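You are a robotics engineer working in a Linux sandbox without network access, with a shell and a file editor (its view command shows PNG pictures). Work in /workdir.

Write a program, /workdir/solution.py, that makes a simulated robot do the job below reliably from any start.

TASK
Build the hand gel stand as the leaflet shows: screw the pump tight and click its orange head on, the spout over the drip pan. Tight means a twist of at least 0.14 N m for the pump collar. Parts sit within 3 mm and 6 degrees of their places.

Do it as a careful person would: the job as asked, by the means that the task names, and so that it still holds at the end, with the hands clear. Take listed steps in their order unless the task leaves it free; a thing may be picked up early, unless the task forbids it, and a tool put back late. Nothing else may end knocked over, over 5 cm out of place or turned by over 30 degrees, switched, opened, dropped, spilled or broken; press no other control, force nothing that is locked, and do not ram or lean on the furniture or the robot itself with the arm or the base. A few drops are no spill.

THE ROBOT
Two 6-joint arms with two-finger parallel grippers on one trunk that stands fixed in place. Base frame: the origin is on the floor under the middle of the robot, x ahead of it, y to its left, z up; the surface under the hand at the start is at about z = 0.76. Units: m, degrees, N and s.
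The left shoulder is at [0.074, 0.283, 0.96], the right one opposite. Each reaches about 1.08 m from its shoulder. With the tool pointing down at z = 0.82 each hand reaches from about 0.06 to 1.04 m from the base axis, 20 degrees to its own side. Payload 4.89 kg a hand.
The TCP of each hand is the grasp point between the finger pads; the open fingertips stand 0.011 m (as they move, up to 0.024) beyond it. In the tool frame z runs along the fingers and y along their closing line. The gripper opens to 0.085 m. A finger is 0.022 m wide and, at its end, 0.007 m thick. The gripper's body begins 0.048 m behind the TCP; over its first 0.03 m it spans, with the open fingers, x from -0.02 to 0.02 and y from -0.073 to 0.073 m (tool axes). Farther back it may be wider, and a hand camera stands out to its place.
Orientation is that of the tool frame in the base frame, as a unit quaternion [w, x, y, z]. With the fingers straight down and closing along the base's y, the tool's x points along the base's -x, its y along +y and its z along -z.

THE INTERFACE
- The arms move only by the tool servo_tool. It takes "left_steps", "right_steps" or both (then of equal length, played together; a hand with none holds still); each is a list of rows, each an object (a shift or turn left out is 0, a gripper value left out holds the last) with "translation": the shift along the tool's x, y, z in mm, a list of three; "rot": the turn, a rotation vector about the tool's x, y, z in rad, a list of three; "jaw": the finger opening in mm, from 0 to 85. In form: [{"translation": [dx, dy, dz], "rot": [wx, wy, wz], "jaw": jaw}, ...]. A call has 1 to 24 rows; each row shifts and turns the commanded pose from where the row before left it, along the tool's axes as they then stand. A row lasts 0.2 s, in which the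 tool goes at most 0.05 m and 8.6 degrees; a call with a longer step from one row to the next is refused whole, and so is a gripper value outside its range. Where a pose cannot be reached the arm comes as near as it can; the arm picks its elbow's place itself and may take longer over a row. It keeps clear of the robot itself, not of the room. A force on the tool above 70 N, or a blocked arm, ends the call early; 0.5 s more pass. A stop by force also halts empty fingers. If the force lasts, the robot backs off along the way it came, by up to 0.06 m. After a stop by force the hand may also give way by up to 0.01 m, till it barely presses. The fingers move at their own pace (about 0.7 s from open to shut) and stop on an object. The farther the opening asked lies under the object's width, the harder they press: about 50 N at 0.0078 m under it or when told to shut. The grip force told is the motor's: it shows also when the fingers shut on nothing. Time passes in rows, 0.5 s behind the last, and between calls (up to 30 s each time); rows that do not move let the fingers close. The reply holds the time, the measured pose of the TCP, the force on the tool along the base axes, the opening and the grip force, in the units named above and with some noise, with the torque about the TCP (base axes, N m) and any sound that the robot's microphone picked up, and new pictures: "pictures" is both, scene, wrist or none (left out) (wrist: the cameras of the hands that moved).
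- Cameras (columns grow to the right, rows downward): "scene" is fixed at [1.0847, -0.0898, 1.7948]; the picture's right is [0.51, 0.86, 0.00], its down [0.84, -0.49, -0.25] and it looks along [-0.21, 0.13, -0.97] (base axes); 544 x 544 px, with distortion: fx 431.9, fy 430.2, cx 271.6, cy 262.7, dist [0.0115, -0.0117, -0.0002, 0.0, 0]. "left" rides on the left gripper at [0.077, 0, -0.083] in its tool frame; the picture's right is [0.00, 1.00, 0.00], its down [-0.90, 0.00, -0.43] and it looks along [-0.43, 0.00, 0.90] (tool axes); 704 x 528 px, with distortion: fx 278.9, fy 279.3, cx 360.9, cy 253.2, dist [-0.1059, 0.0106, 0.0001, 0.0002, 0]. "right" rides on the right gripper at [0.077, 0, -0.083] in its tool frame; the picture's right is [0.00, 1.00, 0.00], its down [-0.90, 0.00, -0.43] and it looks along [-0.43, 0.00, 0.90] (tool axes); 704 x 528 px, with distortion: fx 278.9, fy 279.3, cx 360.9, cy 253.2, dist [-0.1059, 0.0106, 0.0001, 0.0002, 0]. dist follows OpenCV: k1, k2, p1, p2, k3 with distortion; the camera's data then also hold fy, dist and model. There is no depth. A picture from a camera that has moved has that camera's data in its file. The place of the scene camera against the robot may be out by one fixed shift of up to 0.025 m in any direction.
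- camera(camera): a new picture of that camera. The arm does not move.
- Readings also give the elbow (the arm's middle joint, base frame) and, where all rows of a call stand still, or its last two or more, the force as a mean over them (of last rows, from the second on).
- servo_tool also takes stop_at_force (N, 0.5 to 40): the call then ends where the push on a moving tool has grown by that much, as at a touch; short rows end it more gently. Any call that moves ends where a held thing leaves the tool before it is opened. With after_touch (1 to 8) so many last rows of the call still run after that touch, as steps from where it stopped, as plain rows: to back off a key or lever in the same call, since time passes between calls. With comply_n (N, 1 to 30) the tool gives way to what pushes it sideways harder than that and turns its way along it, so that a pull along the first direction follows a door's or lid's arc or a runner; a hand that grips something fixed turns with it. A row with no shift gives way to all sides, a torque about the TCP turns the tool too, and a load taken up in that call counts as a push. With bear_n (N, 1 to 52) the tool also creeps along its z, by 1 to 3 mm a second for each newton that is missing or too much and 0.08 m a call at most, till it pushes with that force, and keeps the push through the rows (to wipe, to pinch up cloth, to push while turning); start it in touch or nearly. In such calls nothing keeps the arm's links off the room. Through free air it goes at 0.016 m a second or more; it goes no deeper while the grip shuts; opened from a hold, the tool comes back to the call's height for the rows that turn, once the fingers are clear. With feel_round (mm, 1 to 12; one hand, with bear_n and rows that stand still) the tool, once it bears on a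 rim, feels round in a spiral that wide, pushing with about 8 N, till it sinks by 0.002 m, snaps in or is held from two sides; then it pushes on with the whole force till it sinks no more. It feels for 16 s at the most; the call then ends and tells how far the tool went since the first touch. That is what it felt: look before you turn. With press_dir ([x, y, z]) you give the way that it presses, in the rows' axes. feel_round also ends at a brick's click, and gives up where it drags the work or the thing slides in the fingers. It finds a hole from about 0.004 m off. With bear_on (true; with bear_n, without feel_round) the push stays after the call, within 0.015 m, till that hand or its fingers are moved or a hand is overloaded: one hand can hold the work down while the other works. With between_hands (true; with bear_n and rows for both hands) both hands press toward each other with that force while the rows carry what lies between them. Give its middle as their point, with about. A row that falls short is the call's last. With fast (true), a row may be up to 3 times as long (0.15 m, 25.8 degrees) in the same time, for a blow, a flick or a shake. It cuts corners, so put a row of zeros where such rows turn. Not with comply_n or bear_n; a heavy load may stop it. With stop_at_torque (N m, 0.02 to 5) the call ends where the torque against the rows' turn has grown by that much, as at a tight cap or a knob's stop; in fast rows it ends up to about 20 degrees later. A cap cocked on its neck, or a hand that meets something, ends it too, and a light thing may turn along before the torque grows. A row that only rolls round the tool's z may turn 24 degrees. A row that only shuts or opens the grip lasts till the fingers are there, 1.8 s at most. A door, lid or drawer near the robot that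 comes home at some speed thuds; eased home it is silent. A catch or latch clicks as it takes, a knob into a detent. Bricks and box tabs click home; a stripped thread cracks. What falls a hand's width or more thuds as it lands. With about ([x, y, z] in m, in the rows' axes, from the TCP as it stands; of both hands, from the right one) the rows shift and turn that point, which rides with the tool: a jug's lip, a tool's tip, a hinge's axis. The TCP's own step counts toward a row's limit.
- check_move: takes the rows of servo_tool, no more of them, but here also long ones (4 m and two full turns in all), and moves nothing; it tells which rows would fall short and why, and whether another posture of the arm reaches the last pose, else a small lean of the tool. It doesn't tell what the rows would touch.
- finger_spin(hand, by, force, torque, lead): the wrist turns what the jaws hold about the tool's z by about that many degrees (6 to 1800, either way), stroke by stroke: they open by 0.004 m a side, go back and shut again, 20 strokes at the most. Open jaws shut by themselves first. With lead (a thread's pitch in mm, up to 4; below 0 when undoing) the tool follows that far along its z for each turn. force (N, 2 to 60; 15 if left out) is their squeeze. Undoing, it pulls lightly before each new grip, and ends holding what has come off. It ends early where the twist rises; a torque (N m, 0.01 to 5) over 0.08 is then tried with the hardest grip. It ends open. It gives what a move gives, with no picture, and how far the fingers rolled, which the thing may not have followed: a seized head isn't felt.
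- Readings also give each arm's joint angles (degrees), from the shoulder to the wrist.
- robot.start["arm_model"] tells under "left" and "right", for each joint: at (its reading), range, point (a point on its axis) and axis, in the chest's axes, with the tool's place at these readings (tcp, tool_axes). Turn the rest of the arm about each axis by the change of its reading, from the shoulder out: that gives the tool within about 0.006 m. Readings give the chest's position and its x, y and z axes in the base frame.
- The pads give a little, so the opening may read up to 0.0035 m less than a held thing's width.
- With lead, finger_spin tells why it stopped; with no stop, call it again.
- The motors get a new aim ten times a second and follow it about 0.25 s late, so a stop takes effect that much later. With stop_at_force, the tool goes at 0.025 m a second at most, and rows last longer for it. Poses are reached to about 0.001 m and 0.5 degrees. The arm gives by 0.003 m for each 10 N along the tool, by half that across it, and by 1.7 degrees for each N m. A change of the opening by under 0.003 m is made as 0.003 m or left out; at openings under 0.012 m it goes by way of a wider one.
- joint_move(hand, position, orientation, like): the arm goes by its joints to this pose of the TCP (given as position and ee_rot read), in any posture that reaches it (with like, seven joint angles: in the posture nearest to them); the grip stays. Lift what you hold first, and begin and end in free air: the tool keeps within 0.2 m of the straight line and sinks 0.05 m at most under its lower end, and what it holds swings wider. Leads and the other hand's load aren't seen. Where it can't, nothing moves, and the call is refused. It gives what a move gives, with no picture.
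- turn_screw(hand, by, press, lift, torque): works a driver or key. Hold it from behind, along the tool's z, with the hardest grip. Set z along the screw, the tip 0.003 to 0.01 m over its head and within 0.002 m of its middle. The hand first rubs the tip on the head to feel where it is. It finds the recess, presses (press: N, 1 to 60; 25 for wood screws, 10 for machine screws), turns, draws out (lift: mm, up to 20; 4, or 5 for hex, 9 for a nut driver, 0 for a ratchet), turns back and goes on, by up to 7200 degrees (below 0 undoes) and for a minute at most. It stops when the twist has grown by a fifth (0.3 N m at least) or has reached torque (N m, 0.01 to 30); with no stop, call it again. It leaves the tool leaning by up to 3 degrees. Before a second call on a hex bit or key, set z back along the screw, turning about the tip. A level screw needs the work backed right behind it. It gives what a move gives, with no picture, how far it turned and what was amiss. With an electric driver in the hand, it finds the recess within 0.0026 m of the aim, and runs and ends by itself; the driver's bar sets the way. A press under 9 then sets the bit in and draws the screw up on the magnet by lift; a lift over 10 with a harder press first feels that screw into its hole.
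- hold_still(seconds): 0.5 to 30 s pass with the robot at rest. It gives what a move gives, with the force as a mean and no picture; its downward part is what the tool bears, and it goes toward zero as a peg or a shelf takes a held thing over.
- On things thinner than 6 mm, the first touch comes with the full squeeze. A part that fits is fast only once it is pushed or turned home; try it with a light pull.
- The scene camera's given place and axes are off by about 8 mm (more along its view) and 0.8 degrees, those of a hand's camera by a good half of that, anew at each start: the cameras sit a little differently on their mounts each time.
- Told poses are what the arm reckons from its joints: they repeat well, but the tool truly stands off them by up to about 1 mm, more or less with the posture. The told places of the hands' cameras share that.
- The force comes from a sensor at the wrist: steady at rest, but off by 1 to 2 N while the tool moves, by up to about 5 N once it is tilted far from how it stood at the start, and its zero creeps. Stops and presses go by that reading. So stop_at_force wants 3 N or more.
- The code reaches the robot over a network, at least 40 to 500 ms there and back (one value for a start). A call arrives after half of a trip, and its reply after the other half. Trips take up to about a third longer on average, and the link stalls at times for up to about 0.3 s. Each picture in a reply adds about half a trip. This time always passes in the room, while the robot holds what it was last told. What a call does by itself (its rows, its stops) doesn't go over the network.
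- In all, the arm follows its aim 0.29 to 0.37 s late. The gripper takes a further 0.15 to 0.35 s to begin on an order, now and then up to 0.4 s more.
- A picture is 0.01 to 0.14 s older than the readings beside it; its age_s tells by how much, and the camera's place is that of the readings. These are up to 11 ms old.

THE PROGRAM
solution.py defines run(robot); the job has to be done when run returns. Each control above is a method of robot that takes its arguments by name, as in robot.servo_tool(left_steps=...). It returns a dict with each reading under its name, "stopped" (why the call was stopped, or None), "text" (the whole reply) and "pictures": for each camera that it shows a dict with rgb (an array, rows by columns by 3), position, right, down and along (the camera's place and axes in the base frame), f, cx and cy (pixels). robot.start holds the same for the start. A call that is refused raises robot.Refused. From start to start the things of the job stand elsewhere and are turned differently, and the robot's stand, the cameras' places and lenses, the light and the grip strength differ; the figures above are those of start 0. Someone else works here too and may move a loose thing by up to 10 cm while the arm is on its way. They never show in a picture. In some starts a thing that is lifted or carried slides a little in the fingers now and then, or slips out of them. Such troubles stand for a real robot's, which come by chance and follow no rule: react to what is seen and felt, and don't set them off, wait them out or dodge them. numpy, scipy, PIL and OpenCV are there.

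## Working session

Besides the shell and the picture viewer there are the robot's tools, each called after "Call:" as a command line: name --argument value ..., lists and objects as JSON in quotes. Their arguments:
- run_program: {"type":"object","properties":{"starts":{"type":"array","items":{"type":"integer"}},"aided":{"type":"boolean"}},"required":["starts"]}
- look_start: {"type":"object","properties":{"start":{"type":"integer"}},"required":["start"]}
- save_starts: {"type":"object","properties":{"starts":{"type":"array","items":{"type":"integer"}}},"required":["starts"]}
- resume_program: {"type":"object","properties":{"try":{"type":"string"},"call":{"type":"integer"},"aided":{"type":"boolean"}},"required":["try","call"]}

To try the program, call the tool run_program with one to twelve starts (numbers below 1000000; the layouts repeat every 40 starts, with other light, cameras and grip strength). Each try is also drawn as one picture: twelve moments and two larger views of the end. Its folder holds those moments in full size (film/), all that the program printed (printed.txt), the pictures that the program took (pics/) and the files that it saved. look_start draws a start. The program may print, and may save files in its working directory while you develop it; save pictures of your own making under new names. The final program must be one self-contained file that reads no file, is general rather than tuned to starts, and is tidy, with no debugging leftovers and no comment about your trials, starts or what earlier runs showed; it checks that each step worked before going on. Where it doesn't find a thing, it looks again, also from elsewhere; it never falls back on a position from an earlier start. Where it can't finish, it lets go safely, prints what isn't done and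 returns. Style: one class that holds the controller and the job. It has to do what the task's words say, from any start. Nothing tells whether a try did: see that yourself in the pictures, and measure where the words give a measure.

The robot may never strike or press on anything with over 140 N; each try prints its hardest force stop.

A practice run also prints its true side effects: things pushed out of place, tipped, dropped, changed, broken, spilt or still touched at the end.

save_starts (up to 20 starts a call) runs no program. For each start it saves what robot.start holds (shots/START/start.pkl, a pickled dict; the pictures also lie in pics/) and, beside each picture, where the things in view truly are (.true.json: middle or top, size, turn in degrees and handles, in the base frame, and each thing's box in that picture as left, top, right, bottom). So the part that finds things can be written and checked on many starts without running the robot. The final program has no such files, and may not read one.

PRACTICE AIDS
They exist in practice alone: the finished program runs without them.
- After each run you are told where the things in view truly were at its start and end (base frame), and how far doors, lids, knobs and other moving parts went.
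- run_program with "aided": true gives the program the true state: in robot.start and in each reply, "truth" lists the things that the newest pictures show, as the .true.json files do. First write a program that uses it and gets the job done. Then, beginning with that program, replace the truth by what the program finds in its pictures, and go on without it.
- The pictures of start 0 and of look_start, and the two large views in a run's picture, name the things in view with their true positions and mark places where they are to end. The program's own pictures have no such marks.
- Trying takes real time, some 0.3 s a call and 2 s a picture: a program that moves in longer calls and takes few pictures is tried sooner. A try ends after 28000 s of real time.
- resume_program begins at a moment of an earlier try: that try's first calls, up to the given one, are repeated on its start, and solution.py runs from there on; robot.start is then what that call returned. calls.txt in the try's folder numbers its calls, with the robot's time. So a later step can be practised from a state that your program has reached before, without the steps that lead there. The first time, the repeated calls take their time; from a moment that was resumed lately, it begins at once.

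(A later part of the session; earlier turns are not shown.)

```bash
cd /workdir && ls src dev tmp | head -120 && wc -l src/*.py
```

```text
dev:
__pycache__
build.sh
col.py
dims.py
dims2.py
draw.py
e1.py
e2.py
e3.py
e4.py
exlib.py
kin.py
lab.py
lib.py
v0.py
x1.py
x2.py
x3.py
x4.py
x5.py
x6.py

src:
a_model.py
b_arm.py
c_fit.py
d_find.py
m_move.py
n_look.py
o_search.py
p_plan.py
q_hand.py
r_job.py

tmp:
all.py
col.pkl
crops.py
ed.py
fit0.pkl
fit1.pkl
fit2.pkl
grip.py
leaf.png
leaf.py
m.png
m1.png
m2.png
mem.py
mont.py
o1.txt
o2.txt
ortho.py
par1.json
plan_all.sh
sol_034.py
src_ctx2
src_ctx4
src_ctx6
sum.sh
t1.py
t10.py
t11.py
t12.py
t13.py
t14.py
t15.py
t16.py
t17.py
t17b.py
t18.py
t19.py
t2.py
t20.py
t21.py
t22.py
t3.py
t4.py
t5.py
t6.py
t7.py
t8.py
t9.py
tab.py
tab2.py
u1.py
u2.py
u3.py
u4.py
u5.py
u6.py
  279 src/a_model.py
  153 src/b_arm.py
  164 src/c_fit.py
  256 src/d_find.py
  195 src/m_move.py
   70 src/n_look.py
  106 src/o_search.py
  144 src/p_plan.py
  266 src/q_hand.py
  101 src/r_job.py
 1734 total
```

```bash
cd /workdir && cat src/r_job.py src/q_hand.py
```

```text
    # ----------------------------------------------------------------------------------------------- the steps
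    def offset(self, name):
        """How far a part is from its seat: across, in height, and in degrees."""
        seat, T = self.seat(name), self.things[name]
        if name == 'pump':
            T = pose(T[:3, 3], align(Z, T[:3, 2])[:3, :3] @ seat[:3, :3])
        x, y, z = apply(T, SHAPES[name].middle) - apply(seat, SHAPES[name].middle)
        return np.hypot(x, y), z, apart(seat, T)[1]

    def seated(self, name):
        across, height, angle = self.offset(name)
        return across < 3.5 and abs(height) < 2.5 and angle < 6

    def check(self, side, name):
        """Looks at a part that should be in its seat, and tells whether it is."""
        twins = self.things[name] @ PARTS[name].same
        self.things[name] = min(twins, key=lambda T: sum(apart(T, self.seat(name))))
        if name == 'pump':
            self.things[name] = pose(self.things[name][:3, 3], self.seat(name)[:3, :3])
        if self.offset(name)[0] > 10:
            return False
        views = self.inspect(side, name, 2)
        found = self.measure([name], views)[name]
        if found.match < 0.45:
            found = polish(SHAPES[name], self.things[name], views, self.scenery(name))
            if found.match > 0.55:
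                self.things[name] = found.pose
            return False
        return self.seated(name)

    def nearest_arm(self, name):
        return 'left' if self.things[name][1, 3] > 0 else 'right'

    def install(self, name):
        """Brings a part a step nearer to its seat.  Tells whether it is there."""
        side = self.nearest_arm(name)
        if self.offset(name)[0] > 10 or not self.check(side, name):
            self.pick(name)
            side = self.held.side
            if not self.held.final:
                self.put_down(self.held.goal)
                return False
            self.insert()
            if not self.check(side, name):
                across, height, _ = self.offset(name)
                if name != 'head' or across > 4 or not 0 < height < 9:
                    return False
                self.press_home()
                return self.check(side, name)
        if name == 'pump' and not self.tight:
            self.screw()
            return self.check(side, name)
        return True

    def put_aside(self, name):
        self.pick(name, aside=True)
        self.put_down(self.held.goal)
        return True

    def insist(self, step, name, attempts=ATTEMPTS):
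        """Repeats a step till it tells that it is done."""
        for _ in range(attempts):
            try:
                self.empty_hand()
                if step(name):
                    return True
            except RuntimeError as trouble:
                print(f'{name}: {trouble}')
        return False

    def build(self):
        self.survey()
        for name in self.in_the_way_later():
            self.insist(self.put_aside, name, 3)
        for name in PARTS:
            if not self.insist(self.install, name):
                raise RuntimeError(f'the {name} could not be fitted')
            self.built.append(name)

    def finish(self):
        """Leaves the hands empty and clear of the stand."""
        if self.held:
            with contextlib.suppress(RuntimeError):
                self.empty_hand()
        for side in SIDES:
            with contextlib.suppress(RuntimeError):
                self.park(side)

    def run(self):
        try:
            self.build()
        except RuntimeError as trouble:
            print(f'Stopped: {trouble}.')
        self.finish()
        missing = [name for name in PARTS if name not in self.built]
        print('Not done: ' + ', '.join(missing) + '.' if missing else 'The stand is built.')


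def run(robot):
    GelStand(robot).run()

    # ------------------------------------------------------------------------------------------------ handling
    def come_in(self, side, tool, opening, distance=STAND_OFF):
        """Brings the open hand in front of a tool pose."""
        self.use(side)
        self.set_jaw(side, opening)
        self.travel(side, tool @ pose(-distance * Z))

    def reach(self, side, tool):
        """Goes the last stretch to a tool pose, feeling its way."""
        distance = apart(self.aim[side], tool)[0]
        self.line(side, tool @ pose((5 - distance) * Z), step=3, rest=0)
        stopped = self.line(side, tool, step=3, stop_at_force=6)
        if stopped and (short := apart(self.tool(side), tool)[0]) > 2.5:
            self.back_out(side, distance - short)
            raise RuntimeError('the fingers met something')

    def back_out(self, side, distance=STAND_OFF):
        self.line(side, self.aim[side] @ pose(-distance * Z), step=10)

    def make_room(self, name):
        other, way = self.obstruction(name)
        if other == 'leaflet':
            self.slide_leaflet(way)
        else:
            self.put_aside(other)

    def measure_leaflet(self, side):
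        T = self.things['leaflet']
        found = guess(SHAPES['leaflet'], T, (8, 8, 0.5, 0.2, 0.2, 2), pose(T[:3, 3]))
        fit_edges([found], self.inspect(side, 'leaflet', 2, (330,)), self.scenery('leaflet'), (10, 6, 4, 3))
        if found.match < 0.4:
            raise RuntimeError('the leaflet is not where it should be')
        self.things['leaflet'] = found.pose

    def slide_leaflet(self, way):
        """Takes the leaflet's stand by its top edge and slides it along the board, which gives an elbow room."""
        swept = [(SHAPES['easel'], self.leaflet_slid(some)) for some in (0, way)]
        for name in self.loose():
            if clearance(carry(self.things[name], SHAPES[name].balls), swept, floor=0).min() < 8:
                self.put_aside(name)
        self.measure_leaflet('left' if self.things['leaflet'][1, 3] > 0 else 'right')
        grips = twist(lattice(0, (-40, 0, 40), SHAPES['leaflet'].high[2], 0, 0, (-90, 90))) @ DOWN
        stands = np.array([self.leaflet_slid(some) for some in np.linspace(0, way, 5)])
        side, tool = self.easiest(np.concatenate([stands[:, None] @ grips @ pose(-back * Z) for back in (0, STAND_OFF)]),
                                  30, 'leaflet')
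        self.come_in(side, tool, 30)
        self.reach(side, tool)
        self.set_jaw(side, 0)
        if self.gripping(side):
            along = self.things['board'][:3, 1]
            self.line(side, pose(way * along) @ tool, step=5, stop_at_force=20)
            gone = (self.tool(side) - tool)[:3, 3] @ along
            self.things['leaflet'], self.slid = self.leaflet_slid(gone), self.slid + gone
        self.set_jaw(side, 30)
        self.back_out(side)
        self.measure_leaflet(side)

    def pick(self, name, aside=False):
        """Takes a part and lifts it."""
        leg, shape = self.plan(name, aside), SHAPES[name]
        side = leg.side if leg else self.nearest_arm(name)
        views = self.locate(side, name)
        leg = self.plan(name, aside)
        if not leg:
            self.make_room(name)
            raise RuntimeError(f'room had to be made for the {name}')
        if leg.side != side:
            side, views = leg.side, self.inspect(leg.side, name, 2)
        self.come_in(side, leg.start @ inv(leg.pose), opening_for(leg.width))
        last = [self.look(side)]
        fits = [guess(shape, leg.start, (1.5, 1.5, 0.4, 1.5, 1.5, 1.5)) for _ in range(2)]
        for fit, some in zip(fits, (last, views + last)):
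            fit_edges([fit], some, self.scenery(name), (3, 2, 2))
        if fits[0].match < 0.45:
            self.lose(name, leg.start)
            self.search(last)
            raise RuntimeError(f'the {name} has been moved')
        start = fits[1].pose
        self.picks[name][side, leg.width] += 1
        self.reach(side, start @ inv(leg.pose))
        self.set_jaw(side, leg.width - SQUEEZE)
        # The jaws centre the part between them, but leave it where it is along the pads.
        leg.pose = pose((inv(self.tool(side)) @ start @ inv(leg.pose))[:3, 3] * (1, 0, 1)) @ leg.pose
        self.held = leg
        del self.things[name]
        self.line(side, pose(self.lift(name, start) * Z) @ self.aim[side], step=6)
        self.check_hold(self.look(side))

    def check_hold(self, view):
        """Measures how the part sits between the fingers."""
        held, tool = self.held, self.tool(self.held.side)
        view = SimpleNamespace(**{**vars(view), 'carried': []})
        fits = []
        for doubt, spans in (((0.5, 0.5, 0.5, 1, 3, 1), (4, 3, 2, 2)), ((3, 0.5, 3, 1, 8, 1), (16, 10, 6, 3, 2, 2))):
            fits.append(guess(SHAPES[held.name], tool @ held.pose, doubt, tool))
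            fit_edges(fits[-1:], [view], self.scenery(), spans)
        stayed, slid = fits
        found = slid if slid.match > stayed.match + 0.08 else stayed
        if found.match < 0.4:
            raise RuntimeError(f'the {held.name} does not sit in the hand as it should')
        held.pose = inv(tool) @ found.pose

    def let_go(self):
        held, self.held = self.held, None
        self.things[held.name] = self.tool(held.side) @ held.pose
        self.set_jaw(held.side, opening_for(held.width))
        self.back_out(held.side)

    def put_down(self, goal):
        """Sets the held part down at a pose."""
        held = self.held
        self.travel(held.side, pose(LIFT * Z) @ goal @ inv(held.pose))
        with contextlib.suppress(RuntimeError):
            self.check_hold(self.look(held.side))
        tool = goal @ inv(held.pose)
        if not self.line(held.side, pose(5 * Z) @ tool, step=3, stop_at_force=5):
            self.line(held.side, pose(-8 * Z) @ tool, step=1, stop_at_force=4)
        self.let_go()

    def empty_hand(self):
        """After a step went wrong: puts down what is held, and finds what is missing."""
        held = self.held
        if held and self.gripping(held.side):
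            grasp = np.array([(inv(held.pose), held.width, 0, False)], self.grasps[held.name].dtype)
            arm = list(SIDES).index(held.side)
            places = [self.rate(held.name, grasp, T) for T in self.resting_places(held.name) + [held.start]]
            best = min(places, key=lambda place: place.cost[arm, 0])
            self.put_down(best.tool[arm, 0] @ held.pose if np.isfinite(best.cost[arm, 0]) else held.start)
        elif held:
            self.held = None
            self.lose(held.name, self.tool(held.side) @ held.pose)
            self.line(held.side, pose(STAND_OFF * Z) @ self.aim[held.side], step=5, stop_at_force=10)
        self.search()

    # ------------------------------------------------------------------------------------------------- fitting
    def line_up(self):
        """Brings the held part over its seat, and measures it and what takes it.
        Returns the pose in which it has to pass each of its gates, taken down to the height of the seat."""
        held = self.held
        name, side, gates = held.name, held.side, PARTS[held.name].gates
        mates = [mate for mate, _ in gates]

        def hover():
            return pose((PARTS[name].rise + 14) * Z) @ self.seat_on(name, mates[0]) @ inv(held.pose)

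        points, normals = [], []
        for mate, height in gates:
            shape, T = SHAPES[mate], self.things[mate]
            near = np.argsort(norm(apply(T, shape.skin) - apply(self.seat(name), height * Z), axis=1))[:300]
            points.append(apply(T, (shape.skin + shape.normal)[near]))
            normals.append(shape.normal[near] @ T[:3, :3].T)
        tools = pose(lattice((-60, -30, 0, 30, 60), (-60, -30, 0, 30, 60), (15, 45))) @ hover()
        views = self.photograph(side, tools, np.concatenate(points), np.concatenate(normals), 2)
        if views:
            self.check_hold(views[-1])
            self.measure(mates, views)
        self.travel(side, hover())
        views.append(self.look(side))
        self.check_hold(views[-1])
        self.measure(mates, views)
        return [(self.seat_on(name, mate), height) for mate, height in gates]

    def height(self):
        """How far the held part is above its seat."""
        return (self.tool(self.held.side) @ self.held.pose - self.seat(self.held.name))[2, 3]

    def lower(self, gates, aside, floor, push):
        """Lowers the held part through its gates till it meets something: gently at each gate, firmly between."""
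        held, height = self.held, self.height()
        for place, gate in gates + [(gates[-1][0], floor)]:
            for level, step, force in ((gate + 4, 2.5, max(push, 10)), (gate - 5, 0.7, push)):
                if level < height - 0.5:
                    height = level
                    if self.line(held.side, pose(aside + level * Z) @ place @ inv(held.pose), step, stop_at_force=force):
                        return

    def insert(self):
        """Puts the held part in its seat.  Where it does not go in, it backs off and tries again a little aside."""
        held, gates = self.held, self.line_up()
        side, (place, level) = held.side, gates[0]
        floor = 8 if held.name == 'head' else 0
        for count, peck in enumerate(PECKS):
            aside = self.things['foot'][:3, :3] @ peck
            self.line(side, pose(aside + (level + 4) * Z) @ place @ inv(held.pose), step=3)
            self.settle(side)
            self.lower(gates, aside, floor, PARTS[held.name].push + count / 3)
            height = self.height()
            if self.click_on() if held.name == 'head' else height < 3.5:
                return self.let_go()
            place, gate = min([gate for gate in gates if gate[1] > height - 3] or gates[:1], key=lambda gate: gate[1])
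            level = max(gate, height) if height > gate - 12 else height + 2
            self.line(side, pose((level + 4 - height) * Z) @ self.aim[side], step=2)
        self.line(side, pose((PARTS[held.name].rise + 20 - self.height()) * Z) @ self.aim[side], step=3)
        raise RuntimeError(f'the {held.name} does not go in')

    def press(self, side, limit):
        """Pushes down in small steps till something clicks or the force is at the limit, and eases off.
        Tells how far the tool sank."""
        rest, top = self.force(side)[2], self.tool(side)[2, 3]
        for _ in range(25):
            clicked = bool(self.state.get('heard'))
            self.line(side, pose(-2.5 * Z) @ self.aim[side])
            if clicked or self.force(side)[2] - rest > limit or top - self.tool(side)[2, 3] > 12:
                break
        sunk = top - self.tool(side)[2, 3]
        for _ in range(8):
            push = self.force(side)[2] - rest
            if push > 3:
                self.line(side, pose(0.35 * push * Z) @ self.aim[side], step=3)
        self.aim[side] = pose(self.tool(side)[:3, 3], self.aim[side][:3, :3])
        return sunk

    def click_on(self):
        """Pushes the held head onto the pump's stem as hard as the grip allows.  Tells whether the stem took it."""
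        side = self.held.side
        self.set_jaw(side, 0)
        return self.press(side, min(self.state[side + '_finger_force'] - 4, 42)) > 2.5

    def press_home(self):
        """Presses the head the rest of the way with the fingertips."""
        top = apply(self.things['head'], (SHAPES['head'].high[2] + fingertip(0)) * Z)
        side, tool = self.from_above(top, 0, [], 'head')
        self.come_in(side, tool, 0, CLOSE_OFF)
        self.line(side, pose(5 * Z) @ tool, step=3, stop_at_force=6)
        if self.line(side, pose(-6 * Z) @ tool, step=0.7, stop_at_force=4):
            self.press(side, 55)
        self.back_out(side, CLOSE_OFF)

    def screw(self):
        """Turns the pump's collar, stroke by stroke, till the twist at the wrist shows that it is tight."""
        width, stroke = 2 * SHAPES['pump'].half[0, 0], np.linspace(-35, 35, 21)
        grip = (2 + fingertip(width)) * Z
        side, tool = self.from_above(apply(self.seat_on('pump', 'pump'), grip), width + 10, stroke[::4], 'pump')
        path = tool @ turn(Z, stroke) @ pose(np.outer(stroke - stroke[0], Z) * PITCH / 360)
        self.come_in(side, path[0], width + 10, CLOSE_OFF)
        self.reach(side, path[0])
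        zeros = []
        for _ in range(16):
            zeros.append(self.state[side + '_ft_torque'][2])
            self.set_jaw(side, width - SQUEEZE - 1)
            if not self.gripping(side):
                break
            if self.follow(side, path[1:], stop_at_torque=0.06):
                self.tight = self.tighten(side, path, np.mean(zeros[-4:]))
            if self.tight:  # the twist has pushed the bottle to the end of its play
                middle = pose(apply(self.things['foot'] @ PARTS['pump'].seat, grip), self.aim[side][:3, :3])
                self.follow(side, pose(np.outer((1.5, 1.5, 0), Z)) @ middle @ turn(Z, -4))
            self.set_jaw(side, width + 10)
            if self.tight:
                break
            self.line(side, path[0])
            self.settle(side)
        self.back_out(side, CLOSE_OFF)
        if not self.tight:
            raise RuntimeError('the pump does not get tight')
        self.things['pump'] = self.seat('pump')

    def tighten(self, side, path, zero):
        """Goes on along the stroke in small steps.  Tells whether the twist has become enough."""
        done = np.argmin([apart(self.tool(side), tool)[1] for tool in path])
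        for tool in between(path[done], path[-1], np.linspace(0, 1, 2 * (len(path) - done) - 1)[1:]):
            self.follow(side, [tool])
            if self.state[side + '_ft_torque'][2] - zero > TIGHT:
                return True
        return False
```

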